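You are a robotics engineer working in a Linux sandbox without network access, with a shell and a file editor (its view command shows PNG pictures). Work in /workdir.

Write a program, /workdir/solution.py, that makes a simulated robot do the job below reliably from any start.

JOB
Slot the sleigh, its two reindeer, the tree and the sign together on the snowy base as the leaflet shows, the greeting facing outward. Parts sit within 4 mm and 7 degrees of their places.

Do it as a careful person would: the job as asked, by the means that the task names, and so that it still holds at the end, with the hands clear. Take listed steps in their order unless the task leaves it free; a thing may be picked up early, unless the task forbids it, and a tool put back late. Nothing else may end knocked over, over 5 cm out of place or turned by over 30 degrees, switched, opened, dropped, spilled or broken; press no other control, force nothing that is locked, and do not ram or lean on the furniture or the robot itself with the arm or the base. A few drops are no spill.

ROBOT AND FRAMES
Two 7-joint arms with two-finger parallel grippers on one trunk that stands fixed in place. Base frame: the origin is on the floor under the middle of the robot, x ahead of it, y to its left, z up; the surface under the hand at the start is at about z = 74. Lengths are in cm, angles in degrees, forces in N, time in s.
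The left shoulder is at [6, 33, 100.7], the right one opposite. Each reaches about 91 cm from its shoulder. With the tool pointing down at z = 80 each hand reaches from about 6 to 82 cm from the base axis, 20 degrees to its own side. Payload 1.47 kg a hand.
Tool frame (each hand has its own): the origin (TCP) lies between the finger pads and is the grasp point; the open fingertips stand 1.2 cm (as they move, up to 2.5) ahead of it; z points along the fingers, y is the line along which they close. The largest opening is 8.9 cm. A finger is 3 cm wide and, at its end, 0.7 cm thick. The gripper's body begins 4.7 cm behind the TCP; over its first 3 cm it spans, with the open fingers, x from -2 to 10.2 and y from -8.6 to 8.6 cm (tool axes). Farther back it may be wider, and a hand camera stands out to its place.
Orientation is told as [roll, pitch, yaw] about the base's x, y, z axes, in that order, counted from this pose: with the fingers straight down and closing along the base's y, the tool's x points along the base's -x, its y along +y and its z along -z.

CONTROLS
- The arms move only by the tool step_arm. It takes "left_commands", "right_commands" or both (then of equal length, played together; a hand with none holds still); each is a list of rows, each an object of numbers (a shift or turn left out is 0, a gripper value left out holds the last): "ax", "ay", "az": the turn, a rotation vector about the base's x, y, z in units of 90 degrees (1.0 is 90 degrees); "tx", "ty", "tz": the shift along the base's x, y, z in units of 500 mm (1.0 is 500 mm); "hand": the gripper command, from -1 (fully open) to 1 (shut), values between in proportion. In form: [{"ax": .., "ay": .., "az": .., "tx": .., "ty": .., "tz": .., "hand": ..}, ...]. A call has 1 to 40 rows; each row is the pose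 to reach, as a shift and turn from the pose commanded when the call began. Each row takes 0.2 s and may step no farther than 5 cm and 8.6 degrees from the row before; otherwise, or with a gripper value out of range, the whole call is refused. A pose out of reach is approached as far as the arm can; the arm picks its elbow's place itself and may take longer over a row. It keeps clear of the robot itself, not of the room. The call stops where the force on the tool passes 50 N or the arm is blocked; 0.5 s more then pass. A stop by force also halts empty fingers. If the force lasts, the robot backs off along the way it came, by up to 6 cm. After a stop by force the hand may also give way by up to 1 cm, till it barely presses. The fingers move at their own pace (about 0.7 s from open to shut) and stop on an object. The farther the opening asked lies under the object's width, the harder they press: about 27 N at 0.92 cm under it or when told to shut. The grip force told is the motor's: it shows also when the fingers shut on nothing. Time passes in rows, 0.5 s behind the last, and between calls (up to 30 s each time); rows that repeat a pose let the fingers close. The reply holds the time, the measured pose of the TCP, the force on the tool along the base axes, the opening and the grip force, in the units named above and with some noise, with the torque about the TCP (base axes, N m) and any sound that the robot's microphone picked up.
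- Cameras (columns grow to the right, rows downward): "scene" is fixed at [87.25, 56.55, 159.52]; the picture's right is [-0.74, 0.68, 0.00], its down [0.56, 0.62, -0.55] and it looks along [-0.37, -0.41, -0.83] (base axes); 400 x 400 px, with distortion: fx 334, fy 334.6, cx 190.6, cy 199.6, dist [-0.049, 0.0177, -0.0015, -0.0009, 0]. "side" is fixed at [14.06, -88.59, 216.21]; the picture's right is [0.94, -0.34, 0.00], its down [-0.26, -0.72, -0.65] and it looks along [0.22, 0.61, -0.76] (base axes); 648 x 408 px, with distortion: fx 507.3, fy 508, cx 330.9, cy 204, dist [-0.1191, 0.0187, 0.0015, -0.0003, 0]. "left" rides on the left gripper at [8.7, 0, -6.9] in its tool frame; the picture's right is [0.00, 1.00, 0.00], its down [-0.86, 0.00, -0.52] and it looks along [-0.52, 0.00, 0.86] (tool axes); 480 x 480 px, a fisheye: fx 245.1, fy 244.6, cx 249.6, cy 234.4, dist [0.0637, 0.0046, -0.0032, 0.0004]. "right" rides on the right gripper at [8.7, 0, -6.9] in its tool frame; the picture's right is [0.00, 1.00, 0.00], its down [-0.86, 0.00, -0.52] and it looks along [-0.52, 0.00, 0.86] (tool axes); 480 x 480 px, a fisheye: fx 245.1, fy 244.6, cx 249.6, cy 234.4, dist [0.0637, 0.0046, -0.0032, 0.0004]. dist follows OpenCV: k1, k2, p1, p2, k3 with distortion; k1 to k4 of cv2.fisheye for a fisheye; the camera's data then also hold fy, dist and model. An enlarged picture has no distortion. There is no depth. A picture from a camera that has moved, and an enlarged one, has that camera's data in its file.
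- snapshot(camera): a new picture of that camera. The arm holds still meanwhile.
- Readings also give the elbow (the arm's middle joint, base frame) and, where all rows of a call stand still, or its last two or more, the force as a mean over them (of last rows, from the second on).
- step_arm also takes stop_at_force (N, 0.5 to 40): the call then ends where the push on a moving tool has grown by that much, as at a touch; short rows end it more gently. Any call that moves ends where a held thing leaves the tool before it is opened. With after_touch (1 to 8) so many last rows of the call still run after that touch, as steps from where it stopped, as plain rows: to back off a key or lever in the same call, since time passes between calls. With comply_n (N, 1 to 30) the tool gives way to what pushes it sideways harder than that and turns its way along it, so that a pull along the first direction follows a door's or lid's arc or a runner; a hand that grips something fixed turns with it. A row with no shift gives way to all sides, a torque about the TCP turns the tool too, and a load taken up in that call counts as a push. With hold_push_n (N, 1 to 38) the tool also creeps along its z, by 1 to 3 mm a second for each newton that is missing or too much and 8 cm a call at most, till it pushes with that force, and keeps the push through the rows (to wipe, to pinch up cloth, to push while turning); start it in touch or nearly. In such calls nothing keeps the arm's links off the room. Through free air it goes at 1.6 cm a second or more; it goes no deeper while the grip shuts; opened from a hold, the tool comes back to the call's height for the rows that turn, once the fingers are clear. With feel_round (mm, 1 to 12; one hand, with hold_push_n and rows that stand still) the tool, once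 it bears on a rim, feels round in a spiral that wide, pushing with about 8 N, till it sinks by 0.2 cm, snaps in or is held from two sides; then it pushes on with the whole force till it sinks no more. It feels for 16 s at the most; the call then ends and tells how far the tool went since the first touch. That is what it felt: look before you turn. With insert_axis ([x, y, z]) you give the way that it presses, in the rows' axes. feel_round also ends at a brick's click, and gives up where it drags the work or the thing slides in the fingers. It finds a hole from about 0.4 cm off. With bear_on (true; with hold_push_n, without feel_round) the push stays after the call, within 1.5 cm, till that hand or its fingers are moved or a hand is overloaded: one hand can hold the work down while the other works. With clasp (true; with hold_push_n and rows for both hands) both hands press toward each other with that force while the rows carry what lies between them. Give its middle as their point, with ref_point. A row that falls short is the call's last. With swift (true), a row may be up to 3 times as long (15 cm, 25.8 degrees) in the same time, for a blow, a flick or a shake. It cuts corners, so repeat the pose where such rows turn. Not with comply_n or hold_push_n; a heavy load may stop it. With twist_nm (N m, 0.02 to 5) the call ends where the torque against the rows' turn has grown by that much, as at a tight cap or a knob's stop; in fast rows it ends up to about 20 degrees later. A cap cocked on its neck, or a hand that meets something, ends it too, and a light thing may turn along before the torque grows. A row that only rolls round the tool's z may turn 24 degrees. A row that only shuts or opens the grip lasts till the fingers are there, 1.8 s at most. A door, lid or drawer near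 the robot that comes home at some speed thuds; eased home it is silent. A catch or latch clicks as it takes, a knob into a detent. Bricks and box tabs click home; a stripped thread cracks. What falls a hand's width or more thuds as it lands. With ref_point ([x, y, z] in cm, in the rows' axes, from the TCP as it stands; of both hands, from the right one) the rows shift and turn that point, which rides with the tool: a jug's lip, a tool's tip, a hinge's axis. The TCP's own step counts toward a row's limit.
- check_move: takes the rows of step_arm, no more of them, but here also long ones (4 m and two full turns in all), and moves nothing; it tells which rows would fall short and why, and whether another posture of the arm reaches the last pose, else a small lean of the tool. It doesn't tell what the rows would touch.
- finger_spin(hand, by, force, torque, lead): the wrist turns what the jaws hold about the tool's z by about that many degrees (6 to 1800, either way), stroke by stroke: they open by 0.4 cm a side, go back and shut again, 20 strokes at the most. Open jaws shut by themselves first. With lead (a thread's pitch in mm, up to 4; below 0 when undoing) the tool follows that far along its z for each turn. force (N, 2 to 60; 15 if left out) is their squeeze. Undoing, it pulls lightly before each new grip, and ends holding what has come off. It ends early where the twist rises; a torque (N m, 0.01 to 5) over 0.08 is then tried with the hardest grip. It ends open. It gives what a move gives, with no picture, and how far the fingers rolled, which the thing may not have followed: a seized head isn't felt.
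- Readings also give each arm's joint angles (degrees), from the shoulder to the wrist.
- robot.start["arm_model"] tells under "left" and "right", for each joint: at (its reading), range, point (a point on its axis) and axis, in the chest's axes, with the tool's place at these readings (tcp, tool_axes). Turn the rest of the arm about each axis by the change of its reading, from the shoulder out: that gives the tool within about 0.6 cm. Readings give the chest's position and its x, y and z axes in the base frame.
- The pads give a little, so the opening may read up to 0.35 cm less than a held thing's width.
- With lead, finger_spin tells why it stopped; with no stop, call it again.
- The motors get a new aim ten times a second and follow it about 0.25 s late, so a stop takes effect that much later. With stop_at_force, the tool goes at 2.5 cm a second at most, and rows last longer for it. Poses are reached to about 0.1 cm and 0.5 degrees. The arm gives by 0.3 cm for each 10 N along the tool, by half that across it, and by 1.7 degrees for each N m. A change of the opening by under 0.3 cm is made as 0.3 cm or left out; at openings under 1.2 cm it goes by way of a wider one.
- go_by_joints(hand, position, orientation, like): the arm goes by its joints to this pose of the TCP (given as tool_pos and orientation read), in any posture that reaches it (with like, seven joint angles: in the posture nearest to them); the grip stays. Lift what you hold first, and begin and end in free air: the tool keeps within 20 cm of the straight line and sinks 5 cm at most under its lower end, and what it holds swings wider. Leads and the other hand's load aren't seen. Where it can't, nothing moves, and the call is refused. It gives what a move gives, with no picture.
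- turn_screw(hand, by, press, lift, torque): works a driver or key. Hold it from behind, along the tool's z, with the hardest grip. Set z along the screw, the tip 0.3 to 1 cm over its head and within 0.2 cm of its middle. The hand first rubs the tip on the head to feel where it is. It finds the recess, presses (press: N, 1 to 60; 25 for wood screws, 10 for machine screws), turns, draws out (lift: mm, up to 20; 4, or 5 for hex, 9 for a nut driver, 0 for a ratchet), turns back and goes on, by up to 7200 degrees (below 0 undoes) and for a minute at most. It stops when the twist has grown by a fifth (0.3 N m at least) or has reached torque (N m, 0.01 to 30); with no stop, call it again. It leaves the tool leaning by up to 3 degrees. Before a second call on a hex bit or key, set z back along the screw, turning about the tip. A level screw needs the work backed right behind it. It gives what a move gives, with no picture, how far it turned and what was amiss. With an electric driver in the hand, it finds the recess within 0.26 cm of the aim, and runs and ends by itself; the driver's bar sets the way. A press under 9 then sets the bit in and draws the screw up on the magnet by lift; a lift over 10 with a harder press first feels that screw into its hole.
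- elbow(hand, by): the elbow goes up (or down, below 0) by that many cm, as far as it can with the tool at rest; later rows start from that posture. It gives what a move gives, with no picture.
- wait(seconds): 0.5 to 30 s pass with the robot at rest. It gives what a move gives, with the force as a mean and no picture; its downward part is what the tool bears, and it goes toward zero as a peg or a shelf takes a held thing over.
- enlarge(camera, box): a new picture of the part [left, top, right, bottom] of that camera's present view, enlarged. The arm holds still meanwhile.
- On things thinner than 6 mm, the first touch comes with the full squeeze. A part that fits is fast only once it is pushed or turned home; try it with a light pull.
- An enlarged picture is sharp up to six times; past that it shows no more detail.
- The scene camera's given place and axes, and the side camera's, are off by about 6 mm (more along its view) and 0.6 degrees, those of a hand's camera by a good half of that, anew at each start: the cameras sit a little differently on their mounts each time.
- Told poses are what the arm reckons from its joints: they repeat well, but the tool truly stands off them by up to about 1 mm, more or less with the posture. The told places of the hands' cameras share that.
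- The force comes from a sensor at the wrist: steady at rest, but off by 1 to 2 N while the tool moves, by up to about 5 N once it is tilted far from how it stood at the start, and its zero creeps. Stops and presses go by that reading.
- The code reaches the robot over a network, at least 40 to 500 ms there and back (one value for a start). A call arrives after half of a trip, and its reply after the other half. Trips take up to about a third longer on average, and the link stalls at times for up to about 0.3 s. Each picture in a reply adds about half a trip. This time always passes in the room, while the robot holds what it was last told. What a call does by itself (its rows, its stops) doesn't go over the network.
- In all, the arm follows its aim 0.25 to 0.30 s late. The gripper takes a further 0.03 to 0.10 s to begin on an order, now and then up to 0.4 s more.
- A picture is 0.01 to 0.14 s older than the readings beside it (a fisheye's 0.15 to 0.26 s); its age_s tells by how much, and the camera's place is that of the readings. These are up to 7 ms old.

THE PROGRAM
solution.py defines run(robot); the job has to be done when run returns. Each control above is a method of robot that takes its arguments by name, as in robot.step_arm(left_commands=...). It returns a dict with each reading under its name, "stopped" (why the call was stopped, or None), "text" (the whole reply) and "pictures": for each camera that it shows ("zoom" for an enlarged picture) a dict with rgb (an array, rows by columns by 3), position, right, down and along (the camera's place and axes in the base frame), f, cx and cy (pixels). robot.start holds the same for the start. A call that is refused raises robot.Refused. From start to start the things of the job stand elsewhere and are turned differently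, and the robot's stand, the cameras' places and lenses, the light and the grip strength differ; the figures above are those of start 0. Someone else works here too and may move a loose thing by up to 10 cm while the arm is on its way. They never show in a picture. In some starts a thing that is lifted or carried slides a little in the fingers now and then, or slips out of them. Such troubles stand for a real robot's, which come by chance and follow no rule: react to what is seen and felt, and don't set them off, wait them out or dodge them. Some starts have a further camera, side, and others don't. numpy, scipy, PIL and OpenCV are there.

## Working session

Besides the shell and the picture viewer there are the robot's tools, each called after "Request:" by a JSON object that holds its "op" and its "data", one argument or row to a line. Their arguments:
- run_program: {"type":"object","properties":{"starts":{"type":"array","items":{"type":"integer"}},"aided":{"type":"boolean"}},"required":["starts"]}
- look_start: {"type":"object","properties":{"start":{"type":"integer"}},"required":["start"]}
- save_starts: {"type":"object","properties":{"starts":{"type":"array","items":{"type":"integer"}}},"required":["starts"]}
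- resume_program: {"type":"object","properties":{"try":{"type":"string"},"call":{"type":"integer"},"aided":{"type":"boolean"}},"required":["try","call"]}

Start 0 reads:
t: 0.0
left_tool_pos: [43.3, 37.5, 108.65]
left_orientation: [0.2, -0.2, -0.1]
left_wrist_force: [0.0, 0.0, 0.0]
left_wrist_torque: [0.0, 0.0, 0.0]
left_width: 8.88
left_grasp_force: 0.1
left_joint angles: [-65.5, -31.0, 43.9, 116.4, 20.9, 86.9, 152.8]
left_elbow: [4.41, 20.7, 127.81]
right_tool_pos: [46.06, -4.49, 99.89]
right_orientation: [0.0, 0.0, 0.0]
right_wrist_force: [0.0, 0.0, 0.0]
right_wrist_torque: [0.0, 0.0, 0.0]
right_width: 8.88
right_grasp_force: 0.0
right_joint angles: [26.4, 3.1, 9.2, 108.0, -0.5, 68.9, -144.2]
right_elbow: [11.7, -29.21, 129.7]
chest position: [0.01, 0.0, 100.7]
chest axes: [[1.0, 0.0004, 0.0], [-0.0004, 1.0, 0.0], [0.0, 0.0, 1.0]]
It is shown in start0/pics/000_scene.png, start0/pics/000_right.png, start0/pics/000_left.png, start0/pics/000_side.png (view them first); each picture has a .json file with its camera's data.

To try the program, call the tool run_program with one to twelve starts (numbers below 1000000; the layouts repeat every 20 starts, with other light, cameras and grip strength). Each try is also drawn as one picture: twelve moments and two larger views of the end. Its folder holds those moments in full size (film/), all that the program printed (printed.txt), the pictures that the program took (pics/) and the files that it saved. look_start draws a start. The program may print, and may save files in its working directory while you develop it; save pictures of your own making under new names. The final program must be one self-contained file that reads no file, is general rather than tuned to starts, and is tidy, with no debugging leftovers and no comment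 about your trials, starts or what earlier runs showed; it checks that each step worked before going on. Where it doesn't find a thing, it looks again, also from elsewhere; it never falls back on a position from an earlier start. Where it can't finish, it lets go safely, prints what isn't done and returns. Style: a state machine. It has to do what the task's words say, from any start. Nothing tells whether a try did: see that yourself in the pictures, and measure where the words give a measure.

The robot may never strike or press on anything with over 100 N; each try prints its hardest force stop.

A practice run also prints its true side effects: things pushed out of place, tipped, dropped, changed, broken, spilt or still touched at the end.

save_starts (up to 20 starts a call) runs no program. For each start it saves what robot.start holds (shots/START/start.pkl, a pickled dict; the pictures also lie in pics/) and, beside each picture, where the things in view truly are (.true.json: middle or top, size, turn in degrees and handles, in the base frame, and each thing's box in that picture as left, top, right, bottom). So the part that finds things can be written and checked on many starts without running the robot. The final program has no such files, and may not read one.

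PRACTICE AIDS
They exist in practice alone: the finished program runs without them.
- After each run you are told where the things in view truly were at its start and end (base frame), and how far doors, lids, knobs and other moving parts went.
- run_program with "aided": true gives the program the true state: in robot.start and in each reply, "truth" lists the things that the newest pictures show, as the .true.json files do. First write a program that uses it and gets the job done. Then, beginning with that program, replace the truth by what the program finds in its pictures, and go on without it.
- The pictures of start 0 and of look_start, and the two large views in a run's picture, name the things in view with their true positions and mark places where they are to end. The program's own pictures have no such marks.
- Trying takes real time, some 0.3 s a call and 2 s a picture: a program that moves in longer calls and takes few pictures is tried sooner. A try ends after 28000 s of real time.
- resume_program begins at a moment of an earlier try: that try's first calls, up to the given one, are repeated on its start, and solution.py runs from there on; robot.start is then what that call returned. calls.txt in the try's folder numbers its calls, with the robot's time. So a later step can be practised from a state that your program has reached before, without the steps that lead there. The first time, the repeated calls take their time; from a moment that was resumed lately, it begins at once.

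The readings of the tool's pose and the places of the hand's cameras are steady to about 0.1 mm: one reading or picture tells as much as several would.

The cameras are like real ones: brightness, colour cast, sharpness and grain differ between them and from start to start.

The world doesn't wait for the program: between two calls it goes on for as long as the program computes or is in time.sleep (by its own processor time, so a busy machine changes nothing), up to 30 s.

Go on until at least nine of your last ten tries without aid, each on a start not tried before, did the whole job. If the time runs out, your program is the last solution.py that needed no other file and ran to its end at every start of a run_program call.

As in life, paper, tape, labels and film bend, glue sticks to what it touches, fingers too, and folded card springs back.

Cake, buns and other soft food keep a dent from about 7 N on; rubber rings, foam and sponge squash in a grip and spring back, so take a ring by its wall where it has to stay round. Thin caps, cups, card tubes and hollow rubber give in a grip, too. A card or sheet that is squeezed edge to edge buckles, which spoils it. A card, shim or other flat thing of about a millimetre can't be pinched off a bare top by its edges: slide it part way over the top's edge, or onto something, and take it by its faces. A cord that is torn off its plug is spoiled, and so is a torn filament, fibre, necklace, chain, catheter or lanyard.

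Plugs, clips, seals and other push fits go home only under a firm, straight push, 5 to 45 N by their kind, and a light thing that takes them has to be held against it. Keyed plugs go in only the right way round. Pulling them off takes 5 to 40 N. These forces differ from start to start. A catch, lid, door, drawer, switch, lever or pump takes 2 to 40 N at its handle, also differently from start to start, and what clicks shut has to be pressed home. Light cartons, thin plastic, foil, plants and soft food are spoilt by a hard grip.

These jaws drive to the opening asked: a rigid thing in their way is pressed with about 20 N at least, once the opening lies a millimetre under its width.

```bash
cd /workdir; ls -laR . | head -60; cat start0/pics/*.json; nproc; free -g; python3 -c "import cv2, scipy, numpy, sys; print(cv2.__version__, scipy.__version__, numpy.__version__, sys.version)"; pip list 2>/dev/null
```

```text
.:
total 16
drwxr-xr-x  4 agent agent 4096 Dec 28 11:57 .
drwxr-xr-x 22 root  root  4096 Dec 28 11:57 ..
drwxr-xr-x  2 agent agent 4096 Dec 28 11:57 pics
drwxr-xr-x  3 agent agent 4096 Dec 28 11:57 start0

./pics:
total 8
drwxr-xr-x 2 agent agent 4096 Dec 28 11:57 .
drwxr-xr-x 4 agent agent 4096 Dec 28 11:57 ..

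./start0:
total 12
drwxr-xr-x 3 agent agent 4096 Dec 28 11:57 .
drwxr-xr-x 4 agent agent 4096 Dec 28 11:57 ..
drwxr-xr-x 2 agent agent 4096 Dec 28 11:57 pics

./start0/pics:
total 1356
drwxr-xr-x 2 agent agent   4096 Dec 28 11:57 .
drwxr-xr-x 3 agent agent   4096 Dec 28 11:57 ..
-rw-r--r-- 1 agent agent    268 Jan  1  1970 000_left.json
-rw-r--r-- 1 agent agent 360403 Jan  1  1970 000_left.png
-rw-r--r-- 1 agent agent    269 Jan  1  1970 000_right.json
-rw-r--r-- 1 agent agent 342704 Jan  1  1970 000_right.png
-rw-r--r-- 1 agent agent    274 Jan  1  1970 000_scene.json
-rw-r--r-- 1 agent agent 256159 Jan  1  1970 000_scene.png
-rw-r--r-- 1 agent agent    274 Jan  1  1970 000_side.json
-rw-r--r-- 1 agent agent 398023 Jan  1  1970 000_side.png
{"position": [34.61, 37.55, 115.6], "right": [0.0011, 1.0, 0.0033], "down": [0.8546, -0.0026, 0.5194], "along": [0.5194, 0.0022, -0.8546], "f": 245.1, "cx": 249.6, "cy": 234.4, "fy": 244.6, "dist": [0.0637, 0.0046, -0.0032, 0.0004], "model": "fisheye", "age_s": 0.179}{"position": [37.43, -4.45, 106.94], "right": [-0.0018, 1.0, 0.0001], "down": [0.8561, 0.0014, 0.5168], "along": [0.5168, 0.0011, -0.8561], "f": 245.1, "cx": 249.6, "cy": 234.4, "fy": 244.6, "dist": [0.0637, 0.0046, -0.0032, 0.0004], "model": "fisheye", "age_s": 0.216}{"position": [87.25, 56.55, 159.52], "right": [-0.7377, 0.6751, 0.0], "down": [0.5629, 0.6151, -0.552], "along": [-0.3727, -0.4073, -0.8338], "f": 334.0, "cx": 190.6, "cy": 199.6, "fy": 334.6, "dist": [-0.049, 0.0177, -0.0015, -0.0009, 0], "model": "radial", "age_s": 0.049}{"position": [14.06, -88.59, 216.21], "right": [0.9412, -0.3377, 0.0], "down": [-0.2575, -0.7177, -0.647], "along": [0.2185, 0.609, -0.7625], "f": 507.3, "cx": 330.9, "cy": 204.0, "fy": 508.0, "dist": [-0.1191, 0.0187, 0.0015, -0.0003, 0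], "model": "radial", "age_s": 0.067}2
               total        used        free      shared  buff/cache   available
Mem:               3           0           3           0           0           3
Swap:              0           0           0
4.12.0 1.16.1 2.3.5 3.13.15 (main, Aug  5 2026, 12:25:43) [GCC 15.3.0]
```

View /workdir/start0/pics/000_scene.png

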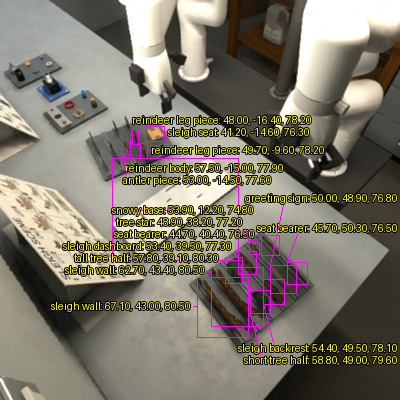

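View /workdir/start0/pics/000_right.png

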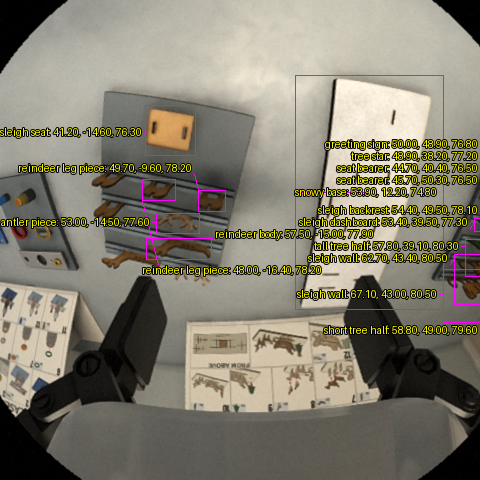

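View /workdir/start0/pics/000_left.png

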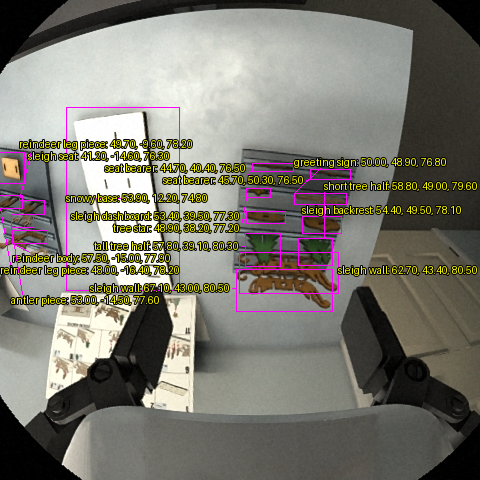

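View /workdir/start0/pics/000_side.png

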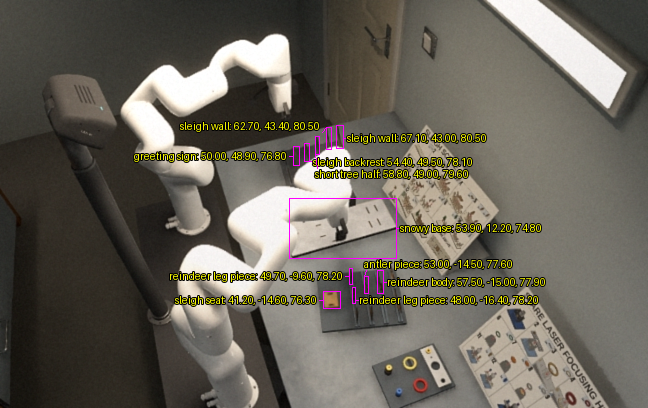

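Request:
{"op": "save_starts", "data": {
  "starts": [0,1,2,3,4,5,6,7,8,9,10,11,12,13,14,15,16,17,18,19]
}}

```text
shots/0: start.pkl, pics/000_scene.true.json, pics/000_right.true.json, pics/000_left.true.json, pics/000_side.true.json
shots/1: start.pkl, pics/000_scene.true.json, pics/000_right.true.json, pics/000_left.true.json, pics/000_side.true.json
shots/2: start.pkl, pics/000_scene.true.json, pics/000_right.true.json, pics/000_left.true.json, pics/000_side.true.json
shots/3: start.pkl, pics/000_scene.true.json, pics/000_right.true.json, pics/000_left.true.json, pics/000_side.true.json
shots/4: start.pkl, pics/000_scene.true.json, pics/000_right.true.json, pics/000_left.true.json, pics/000_side.true.json
shots/5: start.pkl, pics/000_scene.true.json, pics/000_right.true.json, pics/000_left.true.json, pics/000_side.true.json
shots/6: start.pkl, pics/000_scene.true.json, pics/000_right.true.json, pics/000_left.true.json, pics/000_side.true.json
shots/7: start.pkl, pics/000_scene.true.json, pics/000_right.true.json, pics/000_left.true.json, pics/000_side.true.json
shots/8: start.pkl, pics/000_scene.true.json, pics/000_right.true.json, pics/000_left.true.json, pics/000_side.true.json
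shots/9: start.pkl, pics/000_scene.true.json, pics/000_right.true.json, pics/000_left.true.json, pics/000_side.true.json
shots/10: start.pkl, pics/000_scene.true.json, pics/000_right.true.json, pics/000_left.true.json, pics/000_side.true.json
shots/11: start.pkl, pics/000_scene.true.json, pics/000_right.true.json, pics/000_left.true.json, pics/000_side.true.json
shots/12: start.pkl, pics/000_scene.true.json, pics/000_right.true.json, pics/000_left.true.json, pics/000_side.true.json
shots/13: start.pkl, pics/000_scene.true.json, pics/000_right.true.json, pics/000_left.true.json, pics/000_side.true.json
shots/14: start.pkl, pics/000_scene.true.json, pics/000_right.true.json, pics/000_left.true.json, pics/000_side.true.json
shots/15: start.pkl, pics/000_scene.true.json, pics/000_right.true.json, pics/000_left.true.json, pics/000_side.true.json
shots/16: start.pkl, pics/000_scene.true.json, pics/000_right.true.json, pics/000_left.true.json, pics/000_side.true.json
shots/17: start.pkl, pics/000_scene.true.json, pics/000_right.true.json, pics/000_left.true.json, pics/000_side.true.json
shots/18: start.pkl, pics/000_scene.true.json, pics/000_right.true.json, pics/000_left.true.json, pics/000_side.true.json
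shots/19: start.pkl, pics/000_scene.true.json, pics/000_right.true.json, pics/000_left.true.json, pics/000_side.true.json
```

```bash
cd /workdir; ls -la shots/0 shots/0/pics; cat shots/0/pics/000_left.true.json; echo; python3 -c "
import pickle
s=pickle.load(open('shots/0/start.pkl','rb'))
for k,v in s.items():
    if k=='pictures':
        for c,p in v.items(): print(c,{a:(b if a!='rgb' else b.shape) for a,b in p.items()})
    else: print(k,':',v)
"
```

```text
shots/0:
total 2612
drwxr-xr-x  3 agent agent    4096 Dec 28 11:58 .
drwxr-xr-x 22 agent agent    4096 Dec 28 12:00 ..
drwxr-xr-x  2 agent agent    4096 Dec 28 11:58 pics
-rw-r--r--  1 agent agent 2660985 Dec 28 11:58 start.pkl

shots/0/pics:
total 1328
drwxr-xr-x 2 agent agent   4096 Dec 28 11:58 .
drwxr-xr-x 3 agent agent   4096 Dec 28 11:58 ..
-rw-r--r-- 1 agent agent    268 Jan  1  1970 000_left.json
-rw-r--r-- 1 agent agent 353211 Jan  1  1970 000_left.png
-rw-r--r-- 1 agent agent   2669 Jan  1  1970 000_left.true.json
-rw-r--r-- 1 agent agent    269 Jan  1  1970 000_right.json
-rw-r--r-- 1 agent agent 326461 Jan  1  1970 000_right.png
-rw-r--r-- 1 agent agent   2679 Jan  1  1970 000_right.true.json
-rw-r--r-- 1 agent agent    274 Jan  1  1970 000_scene.json
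-rw-r--r-- 1 agent agent 234799 Jan  1  1970 000_scene.png
-rw-r--r-- 1 agent agent   2680 Jan  1  1970 000_scene.true.json
-rw-r--r-- 1 agent agent    274 Jan  1  1970 000_side.json
-rw-r--r-- 1 agent agent 394351 Jan  1  1970 000_side.png
-rw-r--r-- 1 agent agent   2535 Jan  1  1970 000_side.true.json
{"time_s": 0.0, "things": [{"name": "snowy base", "centre": [53.9, 12.2, 74.8], "size": [38.0, 14.0, 1.6], "yaw": -1.0, "tilt": 0, "foot_top_z": [74.0, 75.6], "box": [66, 107, 179, 290]}, {"name": "sleigh wall", "centre": [62.7, 43.4, 80.5], "size": [17.8, 10.3, 0.3], "yaw": -96.0, "tilt": 90, "foot_top_z": [75.3, 85.6], "box": [239, 252, 338, 293]}, {"name": "seat bearer", "centre": [45.7, 50.3, 76.5], "size": [6.6, 2.3, 0.3], "yaw": -96.0, "tilt": 90, "foot_top_z": [75.3, 77.6], "box": [310, 169, 350, 179]}, {"name": "sleigh wall", "centre": [67.1, 43.0, 80.5], "size": [17.8, 10.3, 0.3], "yaw": -96.0, "tilt": 90, "foot_top_z": [75.3, 85.6], "box": [236, 269, 332, 311]}, {"name": "seat bearer", "centre": [44.7, 40.4, 76.5], "size": [6.6, 2.3, 0.3], "yaw": -96.0, "tilt": 90, "foot_top_z": [75.3, 77.6], "box": [252, 163, 293, 171]}, {"name": "sleigh backrest", "centre": [54.4, 49.5, 78.1], "size": [6.6, 5.6, 0.3], "yaw": -96.0, "tilt": 90, "foot_top_z": [75.3, 80.9], "box": [302, 216, 341, 233]}, {"name": "sleigh dashboard", "centre": [53.4, 39.5, 77.3], "size": [6.6, 3.9, 0.3], "yaw": -96.0, "tilt": 90, "foot_top_z": [75.3, 79.2], "box": [246, 211, 285, 223]}, {"name": "sleigh seat", "centre": [41.2, -14.6, 76.3], "size": [5.6, 4.6, 0.3], "yaw": -104.0, "tilt": 0, "foot_top_z": [76.1, 76.4], "box": [-2, 152, 24, 183]}, {"name": "short tree half", "centre": [58.8, 49.0, 79.6], "size": [6.6, 8.5, 0.3], "yaw": -96.0, "tilt": 90, "foot_top_z": [75.3, 83.8], "box": [298, 238,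 332, 265]}, {"name": "tall tree half", "centre": [57.8, 39.1, 80.3], "size": [6.6, 10.0, 0.3], "yaw": -96.0, "tilt": 90, "foot_top_z": [75.3, 85.3], "box": [245, 233, 280, 266]}, {"name": "tree star", "centre": [48.9, 38.2, 77.2], "size": [3.8, 3.6, 0.3], "yaw": -96.0, "tilt": 90, "foot_top_z": [75.3, 79.0], "box": [246, 188, 270, 197]}, {"name": "greeting sign", "centre": [50.0, 48.9, 76.8], "size": [9.0, 2.9, 0.3], "yaw": -96.0, "tilt": 90, "foot_top_z": [75.3, 78.2], "box": [294, 193, 346, 204]}, {"name": "reindeer body", "centre": [57.5, -15.0, 77.9], "size": [9.2, 5.2, 0.3], "yaw": -104.0, "tilt": 90, "foot_top_z": [75.3, 80.5], "box": [12, 230, 47, 243]}, {"name": "reindeer leg piece", "centre": [49.7, -9.6, 78.2], "size": [3.0, 5.7, 0.3], "yaw": -104.0, "tilt": 90, "foot_top_z": [75.3, 81.0], "box": [19, 200, 44, 214]}, {"name": "reindeer leg piece", "centre": [48.0, -16.4, 78.2], "size": [3.0, 5.7, 0.3], "yaw": -104.0, "tilt": 90, "foot_top_z": [75.3, 81.0], "box": [-2, 195, 22, 208]}, {"name": "antler piece", "centre": [53.0, -14.5, 77.6], "size": [5.8, 4.5, 0.3], "yaw": -104.0, "tilt": 90, "foot_top_z": [75.3, 79.8], "box": [11, 214, 33, 227]}]}
stopped : None
text : t: 0.0
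left_tool_pos: [43.3, 37.5, 108.65]
left_orientation: [0.2, -0.2, -0.1]
left_wrist_force: [0.0, 0.0, 0.0]
left_wrist_torque: [0.0, 0.0, 0.0]
left_width: 8.88
left_grasp_force: 0.1
left_joint angles: [-65.5, -31.0, 43.9, 116.4, 20.9, 86.9, 152.8]
left_elbow: [4.41, 20.7, 127.81]
right_tool_pos: [46.06, -4.49, 99.89]
right_orientation: [0.0, 0.0, 0.0]
right_wrist_force: [0.0, 0.0, 0.0]
right_wrist_torque: [0.0, 0.0, 0.0]
right_width: 8.88
right_grasp_force: 0.0
right_joint angles: [26.4, 3.1, 9.2, 108.0, -0.5, 68.9, -144.2]
right_elbow: [11.7, -29.21, 129.7]
chest position: [0.01, 0.0, 100.7]
chest axes: [[1.0, 0.0004, 0.0], [-0.0004, 1.0, 0.0], [0.0, 0.0, 1.0]]
t : 0.0
left_tool_pos : [43.3, 37.5, 108.65]
left_orientation : [0.2, -0.2, -0.1]
left_wrist_force : [0.0, 0.0, 0.0]
left_wrist_torque : [0.0, 0.0, 0.0]
left_width : 8.88
left_grasp_force : 0.1
left_joint angles : [-65.5, -31.0, 43.9, 116.4, 20.9, 86.9, 152.8]
left_elbow : [4.41, 20.7, 127.81]
right_tool_pos : [46.06, -4.49, 99.89]
right_orientation : [0.0, 0.0, 0.0]
right_wrist_force : [0.0, 0.0, 0.0]
right_wrist_torque : [0.0, 0.0, 0.0]
right_width : 8.88
right_grasp_force : 0.0
right_joint angles : [26.4, 3.1, 9.2, 108.0, -0.5, 68.9, -144.2]
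right_elbow : [11.7, -29.21, 129.7]
chest position : [0.01, 0.0, 100.7]
chest axes : [[1.0, 0.0004, 0.0], [-0.0004, 1.0, 0.0], [0.0, 0.0, 1.0]]
scene {'position': array([ 87.25,  56.55, 159.52]), 'right': array([-0.7377,  0.6751,  0.    ]), 'down': array([ 0.5629,  0.6151, -0.552 ]), 'along': array([-0.3727, -0.4073, -0.8338]), 'f': 334.0, 'cx': 190.6, 'cy': 199.6, 'fy': 334.6, 'dist': array([-0.049 ,  0.0177, -0.0015, -0.0009,  0.    ]), 'model': 'radial', 'age_s': 0.049, 'rgb': (400, 400, 3)}
right {'position': array([ 37.43,  -4.45, 106.94]), 'right': array([-1.8e-03,  1.0e+00,  1.0e-04]), 'down': array([0.8561, 0.0014, 0.5168]), 'along': array([ 0.5168,  0.0011, -0.8561]), 'f': 245.1, 'cx': 249.6, 'cy': 234.4, 'fy': 244.6, 'dist': array([ 0.0637,  0.0046, -0.0032,  0.0004]), 'model': 'fisheye', 'age_s': 0.216, 'rgb': (480, 480, 3)}
left {'position': array([ 34.61,  37.55, 115.6 ]), 'right': array([0.0011, 1.    , 0.0033]), 'down': array([ 0.8546, -0.0026,  0.5194]), 'along': array([ 0.5194,  0.0022, -0.8546]), 'f': 245.1, 'cx': 249.6, 'cy': 234.4, 'fy': 244.6, 'dist': array([ 0.0637,  0.0046, -0.0032,  0.0004]), 'model': 'fisheye', 'age_s': 0.179, 'rgb': (480, 480, 3)}
side {'position': array([ 14.06, -88.59, 216.21]), 'right': array([ 0.9412, -0.3377,  0.    ]), 'down': array([-0.2575, -0.7177, -0.647 ]), 'along': array([ 0.2185,  0.609 , -0.7625]), 'f': 507.3, 'cx': 330.9, 'cy': 204.0, 'fy': 508.0, 'dist': array([-0.1191,  0.0187,  0.0015, -0.0003,  0.    ]), 'model': 'radial', 'age_s': 0.067, 'rgb': (408, 648, 3)}
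arm_model : {'left': {'at': [-65.53, -31.0, 43.94, 116.42, 20.91, 86.94, 152.8], 'range': [[-175.0, 175.0], [-116.0, 118.0], [-175.0, 175.0], [-3.0, 181.0], [-175.0, 175.0], [-95.0, 178.0], [-175.0, 175.0]], 'point': [[6.0, 33.0, 0.0], [6.0, 33.0, 0.0], [-0.25, 19.27, 25.12], [4.41, 20.71, 27.06], [36.45, 33.96, 32.6], [36.45, 33.96, 32.6], [43.25, 37.44, 22.93]], 'axis': [[0.0, 0.0, -1.0], [-0.9102, 0.4143, 0.0], [0.2133, 0.4687, -0.8572], [-0.409, 0.8396, 0.3573], [-0.8895, -0.4543, 0.0493], [-0.4548, 0.8906, 0.001], [-0.0032, -0.0028, 1.0]], 'slides': [False, False, False, False, False, False, False], 'tcp': [43.3, 37.48, 7.95], 'tool_axes': [[-1.0, 0.0027, -0.0032], [0.0026, 1.0, 0.0028], [0.0032, 0.0028, -1.0]]}, 'right': {'at': [26.44, 3.13, 9.21, 108.01, -0.54, 68.92, -144.18], 'range': [[-175.0, 175.0], [-116.0, 118.0], [-175.0, 175.0], [-3.0, 181.0], [-175.0, 175.0], [-95.0, 178.0], [-175.0, 175.0]], 'point': [[6.0, -33.0, 0.0], [6.0, -33.0, 0.0], [7.43, -32.29, 29.26], [11.69, -29.23, 28.97], [39.9, -8.95, 23.88], [39.9, -8.95, 23.88], [46.06, -4.5, 14.17]], 'axis': [[0.0, 0.0, 1.0], [-0.4453, 0.8954, 0.0], [0.0489, 0.0243, 0.9985], [-0.5826, 0.8127, 0.0087], [0.7564, 0.5462, -0.3599], [-0.5854, 0.8107, -0.0001], [-0.0002, -0.0003, -1.0]], 'slides': [False, False, False, False, False, False, False], 'tcp': [46.06, -4.51, -0.81], 'tool_axes': [[-1.0, -0.0002, 0.0002], [-0.0002, 1.0, -0.0003], [-0.0002, -0.0003, -1.0]]}}
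```

```bash
cd /workdir; python3 -c "
import json,pickle,glob
for i in range(20):
    s=pickle.load(open(f'shots/{i}/start.pkl','rb'))
    print('==',i,s['left_tool_pos'],s['right_tool_pos'],s['left_orientation'],s['right_orientation'],s['chest position'],s['chest axes'][0], list(s['pictures']))
    t=json.load(open(f'shots/{i}/pics/000_scene.true.json'))
    for th in t['things']:
        print('   ',th['name'],th['centre'],th['size'],th['yaw'],th['tilt'],th['foot_top_z'], {k:v for k,v in th.items() if k not in ('name','centre','size','yaw','tilt','foot_top_z','box')} or '')
" > /tmp/all.txt; head -90 /tmp/all.txt; grep -E '==|snowy|sleigh seat|greeting' /tmp/all.txt
```

```text
== 0 [43.3, 37.5, 108.65] [46.06, -4.49, 99.89] [0.2, -0.2, -0.1] [0.0, 0.0, 0.0] [0.01, 0.0, 100.7] [1.0, 0.0004, 0.0] ['scene', 'right', 'left', 'side']
    snowy base [53.9, 12.2, 74.8] [38.0, 14.0, 1.6] -1.0 0 [74.0, 75.6] 
    sleigh wall [62.7, 43.4, 80.5] [17.8, 10.3, 0.3] -96.0 90 [75.3, 85.6] 
    seat bearer [45.7, 50.3, 76.5] [6.6, 2.3, 0.3] -96.0 90 [75.3, 77.6] 
    sleigh wall [67.1, 43.0, 80.5] [17.8, 10.3, 0.3] -96.0 90 [75.3, 85.6] 
    seat bearer [44.7, 40.4, 76.5] [6.6, 2.3, 0.3] -96.0 90 [75.3, 77.6] 
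    sleigh backrest [54.4, 49.5, 78.1] [6.6, 5.6, 0.3] -96.0 90 [75.3, 80.9] 
    sleigh dashboard [53.4, 39.5, 77.3] [6.6, 3.9, 0.3] -96.0 90 [75.3, 79.2] 
    sleigh seat [41.2, -14.6, 76.3] [5.6, 4.6, 0.3] -104.0 0 [76.1, 76.4] 
    short tree half [58.8, 49.0, 79.6] [6.6, 8.5, 0.3] -96.0 90 [75.3, 83.8] 
    tall tree half [57.8, 39.1, 80.3] [6.6, 10.0, 0.3] -96.0 90 [75.3, 85.3] 
    tree star [48.9, 38.2, 77.2] [3.8, 3.6, 0.3] -96.0 90 [75.3, 79.0] 
    greeting sign [50.0, 48.9, 76.8] [9.0, 2.9, 0.3] -96.0 90 [75.3, 78.2] 
    reindeer body [57.5, -15.0, 77.9] [9.2, 5.2, 0.3] -104.0 90 [75.3, 80.5] 
    reindeer leg piece [49.7, -9.6, 78.2] [3.0, 5.7, 0.3] -104.0 90 [75.3, 81.0] 
    reindeer leg piece [48.0, -16.4, 78.2] [3.0, 5.7, 0.3] -104.0 90 [75.3, 81.0] 
    antler piece [53.0, -14.5, 77.6] [5.8, 4.5, 0.3] -104.0 90 [75.3, 79.8] 
== 1 [44.87, 11.32, 100.1] [46.91, -37.8, 101.65] [0.0, 0.0, 0.0] [0.0, 0.0, -0.1] [0.02, 0.0, 100.71] [1.0, 0.0, 0.0] ['scene', 'right', 'left', 'side']
    snowy base [51.8, -11.7, 74.8] [38.0, 14.0, 1.6] 22.0 0 [74.0, 75.6] 
    sleigh wall [56.8, 23.0, 80.5] [17.8, 10.3, 0.3] -73.0 90 [75.3, 85.6] 
    seat bearer [38.5, 22.8, 76.5] [6.6, 2.3, 0.3] -73.0 90 [75.3, 77.6] 
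    sleigh wall [61.0, 24.3, 80.5] [17.8, 10.3, 0.3] -73.0 90 [75.3, 85.6] 
    seat bearer [41.4, 13.2, 76.5] [6.6, 2.3, 0.3] -73.0 90 [75.3, 77.6] 
    sleigh backrest [46.9, 25.4, 78.1] [6.6, 5.6, 0.3] -73.0 90 [75.3, 80.9] 
    sleigh dashboard [49.9, 15.8, 77.3] [6.6, 3.9, 0.3] -73.0 90 [75.3, 79.2] 
    sleigh seat [55.5, -40.9, 76.3] [5.6, 4.6, 0.3] -89.0 0 [76.1, 76.4] 
    short tree half [51.1, 26.7, 79.6] [6.6, 8.5, 0.3] -73.0 90 [75.3, 83.8] 
    tall tree half [54.1, 17.1, 80.3] [6.6, 10.0, 0.3] -73.0 90 [75.3, 85.3] 
    tree star [46.2, 12.8, 77.2] [3.8, 3.6, 0.3] -73.0 90 [75.3, 79.0] 
    greeting sign [43.0, 23.1, 76.8] [9.0, 2.9, 0.3] -73.0 90 [75.3, 78.2] 
    reindeer body [71.3, -37.0, 77.9] [9.2, 5.2, 0.3] -89.0 90 [75.3, 80.5] 
    reindeer leg piece [62.5, -33.8, 78.2] [3.0, 5.7, 0.3] -89.0 90 [75.3, 81.0] 
    reindeer leg piece [62.6, -40.8, 78.2] [3.0, 5.7, 0.3] -89.0 90 [75.3, 81.0] 
    antler piece [67.0, -37.7, 77.6] [5.8, 4.5, 0.3] -89.0 90 [75.3, 79.8] 
== 2 [28.69, 66.04, 106.74] [45.2, -9.79, 104.66] [0.0, 0.0, 0.0] [-0.1, 0.1, 0.1] [-0.02, -0.01, 100.69] [1.0, 0.0, 0.0] ['scene', 'right', 'left', 'side']
    snowy base [60.6, 12.4, 74.8] [38.0, 14.0, 1.6] 11.0 0 [74.0, 75.6] 
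    sleigh wall [71.5, 48.9, 80.5] [17.8, 10.3, 0.3] -89.0 90 [75.3, 85.6] 
    seat bearer [53.8, 53.9, 76.5] [6.6, 2.3, 0.3] -89.0 90 [75.3, 77.6] 
    sleigh wall [75.9, 49.0, 80.5] [17.8, 10.3, 0.3] -89.0 90 [75.3, 85.6] 
    seat bearer [53.9, 43.9, 76.5] [6.6, 2.3, 0.3] -89.0 90 [75.3, 77.6] 
    sleigh backrest [62.6, 54.0, 78.1] [6.6, 5.6, 0.3] -89.0 90 [75.3, 80.9] 
    sleigh dashboard [62.7, 44.0, 77.3] [6.6, 3.9, 0.3] -89.0 90 [75.3, 79.2] 
    sleigh seat [51.8, -15.6, 76.3] [5.6, 4.6, 0.3] -100.0 0 [76.1, 76.4] 
    short tree half [67.0, 54.0, 79.6] [6.6, 8.5, 0.3] -89.0 90 [75.3, 83.8] 
    tall tree half [67.1, 44.0, 80.3] [6.6, 10.0, 0.3] -89.0 90 [75.3, 85.3] 
    tree star [58.4, 42.1, 77.2] [3.8, 3.6, 0.3] -89.0 90 [75.3, 79.0] 
    greeting sign [58.2, 52.9, 76.8] [9.0, 2.9, 0.3] -89.0 90 [75.3, 78.2] 
    reindeer body [68.1, -14.8, 77.9] [9.2, 5.2, 0.3] -100.0 90 [75.3, 80.5] 
    reindeer leg piece [60.0, -9.9, 78.2] [3.0, 5.7, 0.3] -100.0 90 [75.3, 81.0] 
    reindeer leg piece [58.8, -16.8, 78.2] [3.0, 5.7, 0.3] -100.0 90 [75.3, 81.0] 
    antler piece [63.6, -14.6, 77.6] [5.8, 4.5, 0.3] -100.0 90 [75.3, 79.8] 
== 3 [43.05, 16.99, 102.04] [43.29, -16.39, 105.5] [0.0, 0.0, 0.1] [0.0, -0.1, 0.0] [0.0, -0.0, 100.71] [1.0, 0.0004, 0.0] ['scene', 'right', 'left', 'side']
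    snowy base [61.8, 0.8, 74.8] [38.0, 14.0, 1.6] -44.0 0 [74.0, 75.6] 
    sleigh wall [65.7, 32.5, 80.5] [17.8, 10.3, 0.3] -91.0 90 [75.3, 85.6] 
    seat bearer [48.2, 38.1, 76.5] [6.6, 2.3, 0.3] -91.0 90 [75.3, 77.6] 
    sleigh wall [70.1, 32.4, 80.5] [17.8, 10.3, 0.3] -91.0 90 [75.3, 85.6] 
    seat bearer [48.0, 28.1, 76.5] [6.6, 2.3, 0.3] -91.0 90 [75.3, 77.6] 
    sleigh backrest [57.0, 37.9, 78.1] [6.6, 5.6, 0.3] -91.0 90 [75.3, 80.9] 
    sleigh dashboard [56.8, 27.9, 77.3] [6.6, 3.9, 0.3] -91.0 90 [75.3, 79.2] 
    sleigh seat [48.6, -33.5, 76.3] [5.6, 4.6, 0.3] -87.0 0 [76.1, 76.4] 
    short tree half [61.4, 37.8, 79.6] [6.6, 8.5, 0.3] -91.0 90 [75.3, 83.8] 
    tall tree half [61.2, 27.8, 80.3] [6.6, 10.0, 0.3] -91.0 90 [75.3, 85.3] 
    tree star [52.4, 26.2, 77.2] [3.8, 3.6, 0.3] -91.0 90 [75.3, 79.0] 
    greeting sign [52.6, 37.0, 76.8] [9.0, 2.9, 0.3] -91.0 90 [75.3, 78.2] 
    reindeer body [64.3, -29.0, 77.9] [9.2, 5.2, 0.3] -87.0 90 [75.3, 80.5] 
    reindeer leg piece [55.3, -26.1, 78.2] [3.0, 5.7, 0.3] -87.0 90 [75.3, 81.0] 
    reindeer leg piece [55.7, -33.1, 78.2] [3.0, 5.7, 0.3] -87.0 90 [75.3, 81.0] 
    antler piece [59.9, -29.9, 77.6] [5.8, 4.5, 0.3] -87.0 90 [75.3, 79.8] 
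== 4 [43.97, 14.45, 103.5] [41.45, -27.47, 109.4] [0.0, 0.0, 0.0] [0.0, 0.1, 0.0] [-0.0, -0.01, 100.7] [1.0, 0.0004, 0.0] ['scene', 'right', 'left', 'side']
    snowy base [55.9, -4.7, 74.8] [38.0, 14.0, 1.6] 149.0 0 [74.0, 75.6] 
    sleigh wall [54.9, 23.8, 80.5] [17.8, 10.3, 0.3] -88.0 90 [75.3, 85.6] 
    seat bearer [37.2, 28.5, 76.5] [6.6, 2.3, 0.3] -88.0 90 [75.3, 77.6] 
    sleigh wall [59.3, 23.9, 80.5] [17.8, 10.3, 0.3] -88.0 90 [75.3, 85.6] 
    seat bearer [37.5, 18.5, 76.5] [6.6, 2.3, 0.3] -88.0 90 [75.3, 77.6] 
    sleigh backrest [46.0, 28.7, 78.1] [6.6, 5.6, 0.3] -88.0 90 [75.3, 80.9] 
    sleigh dashboard [46.3, 18.7, 77.3] [6.6, 3.9, 0.3] -88.0 90 [75.3, 79.2] 
    sleigh seat [47.4, -33.4, 76.3] [5.6, 4.6, 0.3] -89.0 0 [76.1, 76.4] 
    short tree half [50.4, 28.8, 79.6] [6.6, 8.5, 0.3] -88.0 90 [75.3, 83.8] 
    tall tree half [50.7, 18.8, 80.3] [6.6, 10.0, 0.3] -88.0 90 [75.3, 85.3] 
    tree star [41.9, 16.8, 77.2] [3.8, 3.6, 0.3] -88.0 90 [75.3, 79.0] 
    greeting sign [41.6, 27.6, 76.8] [9.0, 2.9, 0.3] -88.0 90 [75.3, 78.2] 
    reindeer body [63.3, -29.5, 77.9] [9.2, 5.2, 0.3] -89.0 90 [75.3, 80.5] 
    reindeer leg piece [54.4, -26.3, 78.2] [3.0, 5.7, 0.3] -89.0 90 [75.3, 81.0] 
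    reindeer leg piece [54.5, -33.3, 78.2] [3.0, 5.7, 0.3] -89.0 90 [75.3, 81.0] 
    antler piece [58.9, -30.2, 77.6] [5.8, 4.5, 0.3] -89.0 90 [75.3, 79.8] 
== 5 [36.44, 14.37, 108.66] [54.79, -32.43, 100.56] [0.0, -0.2, -0.4] [0.1, 0.0, -0.1] [-0.0, 0.02, 100.7] [1.0, 0.0, 0.0] ['scene', 'right', 'left', 'side']
    snowy base [52.0, -4.3, 74.8] [38.0, 14.0, 1.6] 72.0 0 [74.0, 75.6] 
    sleigh wall [69.8, 28.8, 80.5] [17.8, 10.3, 0.3] -101.0 90 [75.3, 85.6] 
    seat bearer [53.5, 37.3, 76.5] [6.6, 2.3, 0.3] -101.0 90 [75.3, 77.6] 
    sleigh wall [74.1, 28.0, 80.5] [17.8, 10.3, 0.3] -101.0 90 [75.3, 85.6] 
== 0 [43.3, 37.5, 108.65] [46.06, -4.49, 99.89] [0.2, -0.2, -0.1] [0.0, 0.0, 0.0] [0.01, 0.0, 100.7] [1.0, 0.0004, 0.0] ['scene', 'right', 'left', 'side']
    snowy base [53.9, 12.2, 74.8] [38.0, 14.0, 1.6] -1.0 0 [74.0, 75.6] 
    sleigh seat [41.2, -14.6, 76.3] [5.6, 4.6, 0.3] -104.0 0 [76.1, 76.4] 
    greeting sign [50.0, 48.9, 76.8] [9.0, 2.9, 0.3] -96.0 90 [75.3, 78.2] 
== 1 [44.87, 11.32, 100.1] [46.91, -37.8, 101.65] [0.0, 0.0, 0.0] [0.0, 0.0, -0.1] [0.02, 0.0, 100.71] [1.0, 0.0, 0.0] ['scene', 'right', 'left', 'side']
    snowy base [51.8, -11.7, 74.8] [38.0, 14.0, 1.6] 22.0 0 [74.0, 75.6] 
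    sleigh seat [55.5, -40.9, 76.3] [5.6, 4.6, 0.3] -89.0 0 [76.1, 76.4] 
    greeting sign [43.0, 23.1, 76.8] [9.0, 2.9, 0.3] -73.0 90 [75.3, 78.2] 
== 2 [28.69, 66.04, 106.74] [45.2, -9.79, 104.66] [0.0, 0.0, 0.0] [-0.1, 0.1, 0.1] [-0.02, -0.01, 100.69] [1.0, 0.0, 0.0] ['scene', 'right', 'left', 'side']
    snowy base [60.6, 12.4, 74.8] [38.0, 14.0, 1.6] 11.0 0 [74.0, 75.6] 
    sleigh seat [51.8, -15.6, 76.3] [5.6, 4.6, 0.3] -100.0 0 [76.1, 76.4] 
    greeting sign [58.2, 52.9, 76.8] [9.0, 2.9, 0.3] -89.0 90 [75.3, 78.2] 
== 3 [43.05, 16.99, 102.04] [43.29, -16.39, 105.5] [0.0, 0.0, 0.1] [0.0, -0.1, 0.0] [0.0, -0.0, 100.71] [1.0, 0.0004, 0.0] ['scene', 'right', 'left', 'side']
    snowy base [61.8, 0.8, 74.8] [38.0, 14.0, 1.6] -44.0 0 [74.0, 75.6] 
    sleigh seat [48.6, -33.5, 76.3] [5.6, 4.6, 0.3] -87.0 0 [76.1, 76.4] 
    greeting sign [52.6, 37.0, 76.8] [9.0, 2.9, 0.3] -91.0 90 [75.3, 78.2] 
== 4 [43.97, 14.45, 103.5] [41.45, -27.47, 109.4] [0.0, 0.0, 0.0] [0.0, 0.1, 0.0] [-0.0, -0.01, 100.7] [1.0, 0.0004, 0.0] ['scene', 'right', 'left', 'side']
    snowy base [55.9, -4.7, 74.8] [38.0, 14.0, 1.6] 149.0 0 [74.0, 75.6] 
    sleigh seat [47.4, -33.4, 76.3] [5.6, 4.6, 0.3] -89.0 0 [76.1, 76.4] 
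    greeting sign [41.6, 27.6, 76.8] [9.0, 2.9, 0.3] -88.0 90 [75.3, 78.2] 
== 5 [36.44, 14.37, 108.66] [54.79, -32.43, 100.56] [0.0, -0.2, -0.4] [0.1, 0.0, -0.1] [-0.0, 0.02, 100.7] [1.0, 0.0, 0.0] ['scene', 'right', 'left', 'side']
    snowy base [52.0, -4.3, 74.8] [38.0, 14.0, 1.6] 72.0 0 [74.0, 75.6] 
    sleigh seat [52.2, -40.0, 76.3] [5.6, 4.6, 0.3] -81.0 0 [76.1, 76.4] 
    greeting sign [57.6, 35.4, 76.8] [9.0, 2.9, 0.3] -101.0 90 [75.3, 78.2] 
== 6 [31.26, 64.09, 105.69] [48.25, -62.64, 102.52] [0.0, 0.0, 0.0] [0.0, 0.0, 0.0] [0.01, 0.01, 100.71] [1.0, 0.0004, 0.0] ['scene', 'right', 'left', 'side']
    snowy base [65.3, 6.0, 74.8] [38.0, 14.0, 1.6] -162.0 0 [74.0, 75.6] 
    sleigh seat [57.9, -25.8, 76.3] [5.6, 4.6, 0.3] -71.0 0 [76.1, 76.4] 
    greeting sign [62.0, 46.0, 76.8] [9.0, 2.9, 0.3] -78.0 90 [75.3, 78.2] 
== 7 [42.42, 18.66, 104.7] [43.55, -15.73, 106.39] [0.0, -0.1, 0.1] [0.0, -0.1, 0.0] [-0.0, 0.01, 100.69] [1.0, 0.0004, 0.0] ['scene', 'right', 'left', 'side']
    snowy base [51.3, 0.7, 74.8] [38.0, 14.0, 1.6] 17.0 0 [74.0, 75.6] 
    sleigh seat [51.6, -33.5, 76.3] [5.6, 4.6, 0.3] -82.0 0 [76.1, 76.4] 
    greeting sign [53.4, 36.1, 76.8] [9.0, 2.9, 0.3] -99.0 90 [75.3, 78.2] 
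== 8 [45.03, 22.69, 108.15] [55.13, -23.36, 98.71] [0.0, 0.0, 0.1] [0.0, 0.0, 0.1] [0.01, 0.01, 100.72] [1.0, 0.0004, 0.0] ['scene', 'right', 'left', 'side']
    snowy base [52.2, -3.1, 74.8] [38.0, 14.0, 1.6] 163.0 0 [74.0, 75.6] 
    sleigh seat [42.3, -35.8, 76.3] [5.6, 4.6, 0.3] -85.0 0 [76.1, 76.4] 
    greeting sign [58.8, 35.6, 76.8] [9.0, 2.9, 0.3] -93.0 90 [75.3, 78.2] 
== 9 [36.33, 28.65, 109.4] [38.86, -4.84, 109.17] [0.0, 0.0, 0.0] [0.0, 0.0, 0.0] [0.01, 0.0, 100.68] [1.0, 0.0004, 0.0] ['scene', 'right', 'left', 'side']
    snowy base [59.3, 12.9, 74.8] [38.0, 14.0, 1.6] 19.0 0 [74.0, 75.6] 
    sleigh seat [59.7, -19.5, 76.3] [5.6, 4.6, 0.3] -93.0 0 [76.1, 76.4] 
    greeting sign [51.8, 45.0, 76.8] [9.0, 2.9, 0.3] -58.0 90 [75.3, 78.2] 
== 10 [46.54, 31.67, 103.82] [44.37, -13.07, 103.01] [0.0, 0.0, 0.0] [0.0, 0.0, 0.0] [-0.01, -0.01, 100.71] [1.0, 0.0, 0.0] ['scene', 'right', 'left', 'side']
    snowy base [52.1, 11.0, 74.8] [38.0, 14.0, 1.6] -147.0 0 [74.0, 75.6] 
    sleigh seat [53.2, -25.6, 76.3] [5.6, 4.6, 0.3] -86.0 0 [76.1, 76.4] 
    greeting sign [56.2, 50.3, 76.8] [9.0, 2.9, 0.3] -111.0 90 [75.3, 78.2] 
== 11 [32.57, 63.01, 100.29] [47.0, -64.42, 103.57] [0.0, -0.1, 0.0] [0.0, 0.0, 0.0] [-0.01, 0.01, 100.7] [1.0, 0.0004, 0.0] ['scene', 'right', 'left', 'side']
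    snowy base [58.5, 8.1, 74.8] [38.0, 14.0, 1.6] 27.0 0 [74.0, 75.6] 
    sleigh seat [58.6, -26.4, 76.3] [5.6, 4.6, 0.3] -88.0 0 [76.1, 76.4] 
    greeting sign [60.2, 40.6, 76.8] [9.0, 2.9, 0.3] -84.0 90 [75.3, 78.2] 
== 12 [42.61, 32.21, 102.59] [52.34, -9.18, 102.53] [0.0, 0.0, 0.1] [0.0, 0.0, 0.1] [-0.0, -0.0, 100.7] [1.0, 0.0004, 0.0] ['scene', 'right', 'left', 'side']
    snowy base [61.0, 14.2, 74.8] [38.0, 14.0, 1.6] 96.0 0 [74.0, 75.6] 
    sleigh seat [56.3, -18.5, 76.3] [5.6, 4.6, 0.3] -93.0 0 [76.1, 76.4] 
    greeting sign [52.3, 50.3, 76.8] [9.0, 2.9, 0.3] -80.0 90 [75.3, 78.2] 
== 13 [49.52, 40.01, 98.67] [38.48, -7.29, 108.44] [-0.1, 0.0, 0.1] [0.0, 0.0, 0.0] [0.01, 0.01, 100.7] [1.0, 0.0004, 0.0] ['scene', 'right', 'left', 'side']
    snowy base [59.1, 16.1, 74.8] [38.0, 14.0, 1.6] -180.0 0 [74.0, 75.6] 
    sleigh seat [50.0, -14.0, 76.3] [5.6, 4.6, 0.3] -56.0 0 [76.1, 76.4] 
    greeting sign [61.3, 49.0, 76.8] [9.0, 2.9, 0.3] -122.0 90 [75.3, 78.2] 
== 14 [43.83, 14.91, 98.56] [32.47, -63.07, 98.6] [0.0, 0.0, 0.1] [0.0, 0.0, -0.1] [-0.03, -0.01, 100.7] [1.0, 0.0004, 0.0] ['scene', 'right', 'left', 'side']
    snowy base [55.4, -6.2, 74.8] [38.0, 14.0, 1.6] 147.0 0 [74.0, 75.6] 
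    sleigh seat [56.2, -39.5, 76.3] [5.6, 4.6, 0.3] -89.0 0 [76.1, 76.4] 
    greeting sign [50.4, 31.4, 76.8] [9.0, 2.9, 0.3] -90.0 90 [75.3, 78.2] 
== 15 [43.17, 16.71, 102.1] [53.65, -23.08, 99.47] [0.0, -0.1, 0.0] [0.0, 0.0, 0.0] [0.01, 0.01, 100.69] [1.0, 0.0004, 0.0] ['scene', 'right', 'left', 'side']
    snowy base [52.4, -8.0, 74.8] [38.0, 14.0, 1.6] 0.0 0 [74.0, 75.6] 
    sleigh seat [47.6, -34.7, 76.3] [5.6, 4.6, 0.3] -93.0 0 [76.1, 76.4] 
    greeting sign [51.9, 34.0, 76.8] [9.0, 2.9, 0.3] -87.0 90 [75.3, 78.2] 
== 16 [48.78, 41.49, 99.22] [45.73, -7.27, 104.55] [0.0, 0.0, -0.1] [0.0, 0.0, 0.0] [0.01, -0.01, 100.7] [1.0, 0.0004, 0.0] ['scene', 'right', 'left', 'side']
    snowy base [52.4, 13.5, 74.8] [38.0, 14.0, 1.6] -18.0 0 [74.0, 75.6] 
    sleigh seat [54.2, -20.0, 76.3] [5.6, 4.6, 0.3] -78.0 0 [76.1, 76.4] 
    greeting sign [48.1, 49.6, 76.8] [9.0, 2.9, 0.3] -84.0 90 [75.3, 78.2] 
== 17 [44.71, 22.25, 100.44] [55.55, -28.45, 101.24] [0.2, 0.1, 0.0] [0.0, 0.0, 0.1] [0.01, -0.01, 100.71] [1.0, 0.0004, 0.0] ['scene', 'right', 'left', 'side']
    snowy base [58.7, 1.6, 74.8] [38.0, 14.0, 1.6] -9.0 0 [74.0, 75.6] 
    sleigh seat [50.0, -24.8, 76.3] [5.6, 4.6, 0.3] -97.0 0 [76.1, 76.4] 
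    greeting sign [52.7, 28.9, 76.8] [9.0, 2.9, 0.3] -64.0 90 [75.3, 78.2] 
== 18 [39.45, 24.2, 107.65] [45.0, -10.86, 101.17] [0.0, -0.1, 0.0] [-0.1, 0.0, 0.1] [0.01, -0.01, 100.72] [1.0, 0.0, 0.0] ['scene', 'right', 'left', 'side']
    snowy base [47.2, 11.9, 74.8] [38.0, 14.0, 1.6] -127.0 0 [74.0, 75.6] 
    sleigh seat [51.7, -22.5, 76.3] [5.6, 4.6, 0.3] -84.0 0 [76.1, 76.4] 
    greeting sign [55.9, 49.8, 76.8] [9.0, 2.9, 0.3] -91.0 90 [75.3, 78.2] 
== 19 [44.13, 14.08, 99.46] [42.88, -17.47, 104.14] [0.0, 0.0, 0.2] [0.0, -0.1, 0.0] [-0.01, -0.01, 100.71] [1.0, 0.0004, 0.0] ['scene', 'right', 'left', 'side']
    snowy base [51.3, -3.8, 74.8] [38.0, 14.0, 1.6] -1.0 0 [74.0, 75.6] 
    sleigh seat [44.6, -39.1, 76.3] [5.6, 4.6, 0.3] -70.0 0 [76.1, 76.4] 
    greeting sign [50.7, 33.6, 76.8] [9.0, 2.9, 0.3] -115.0 90 [75.3, 78.2] 
```

```bash
cd /workdir; mkdir -p tmp; python3 -c "
import pickle,cv2,numpy as np
for cam in ['scene','left','right']:
    ims=[]
    for i in range(20):
        s=pickle.load(open(f'shots/{i}/start.pkl','rb'))
        ims.append(cv2.resize(s['pictures'][cam]['rgb'][:,:,::-1],(400,400),interpolation=cv2.INTER_AREA))
    cv2.imwrite(f'tmp/m_{cam}.png',np.vstack([np.hstack(ims[r*5:r*5+5]) for r in range(4)]))
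"
```

```text
(no output)
```

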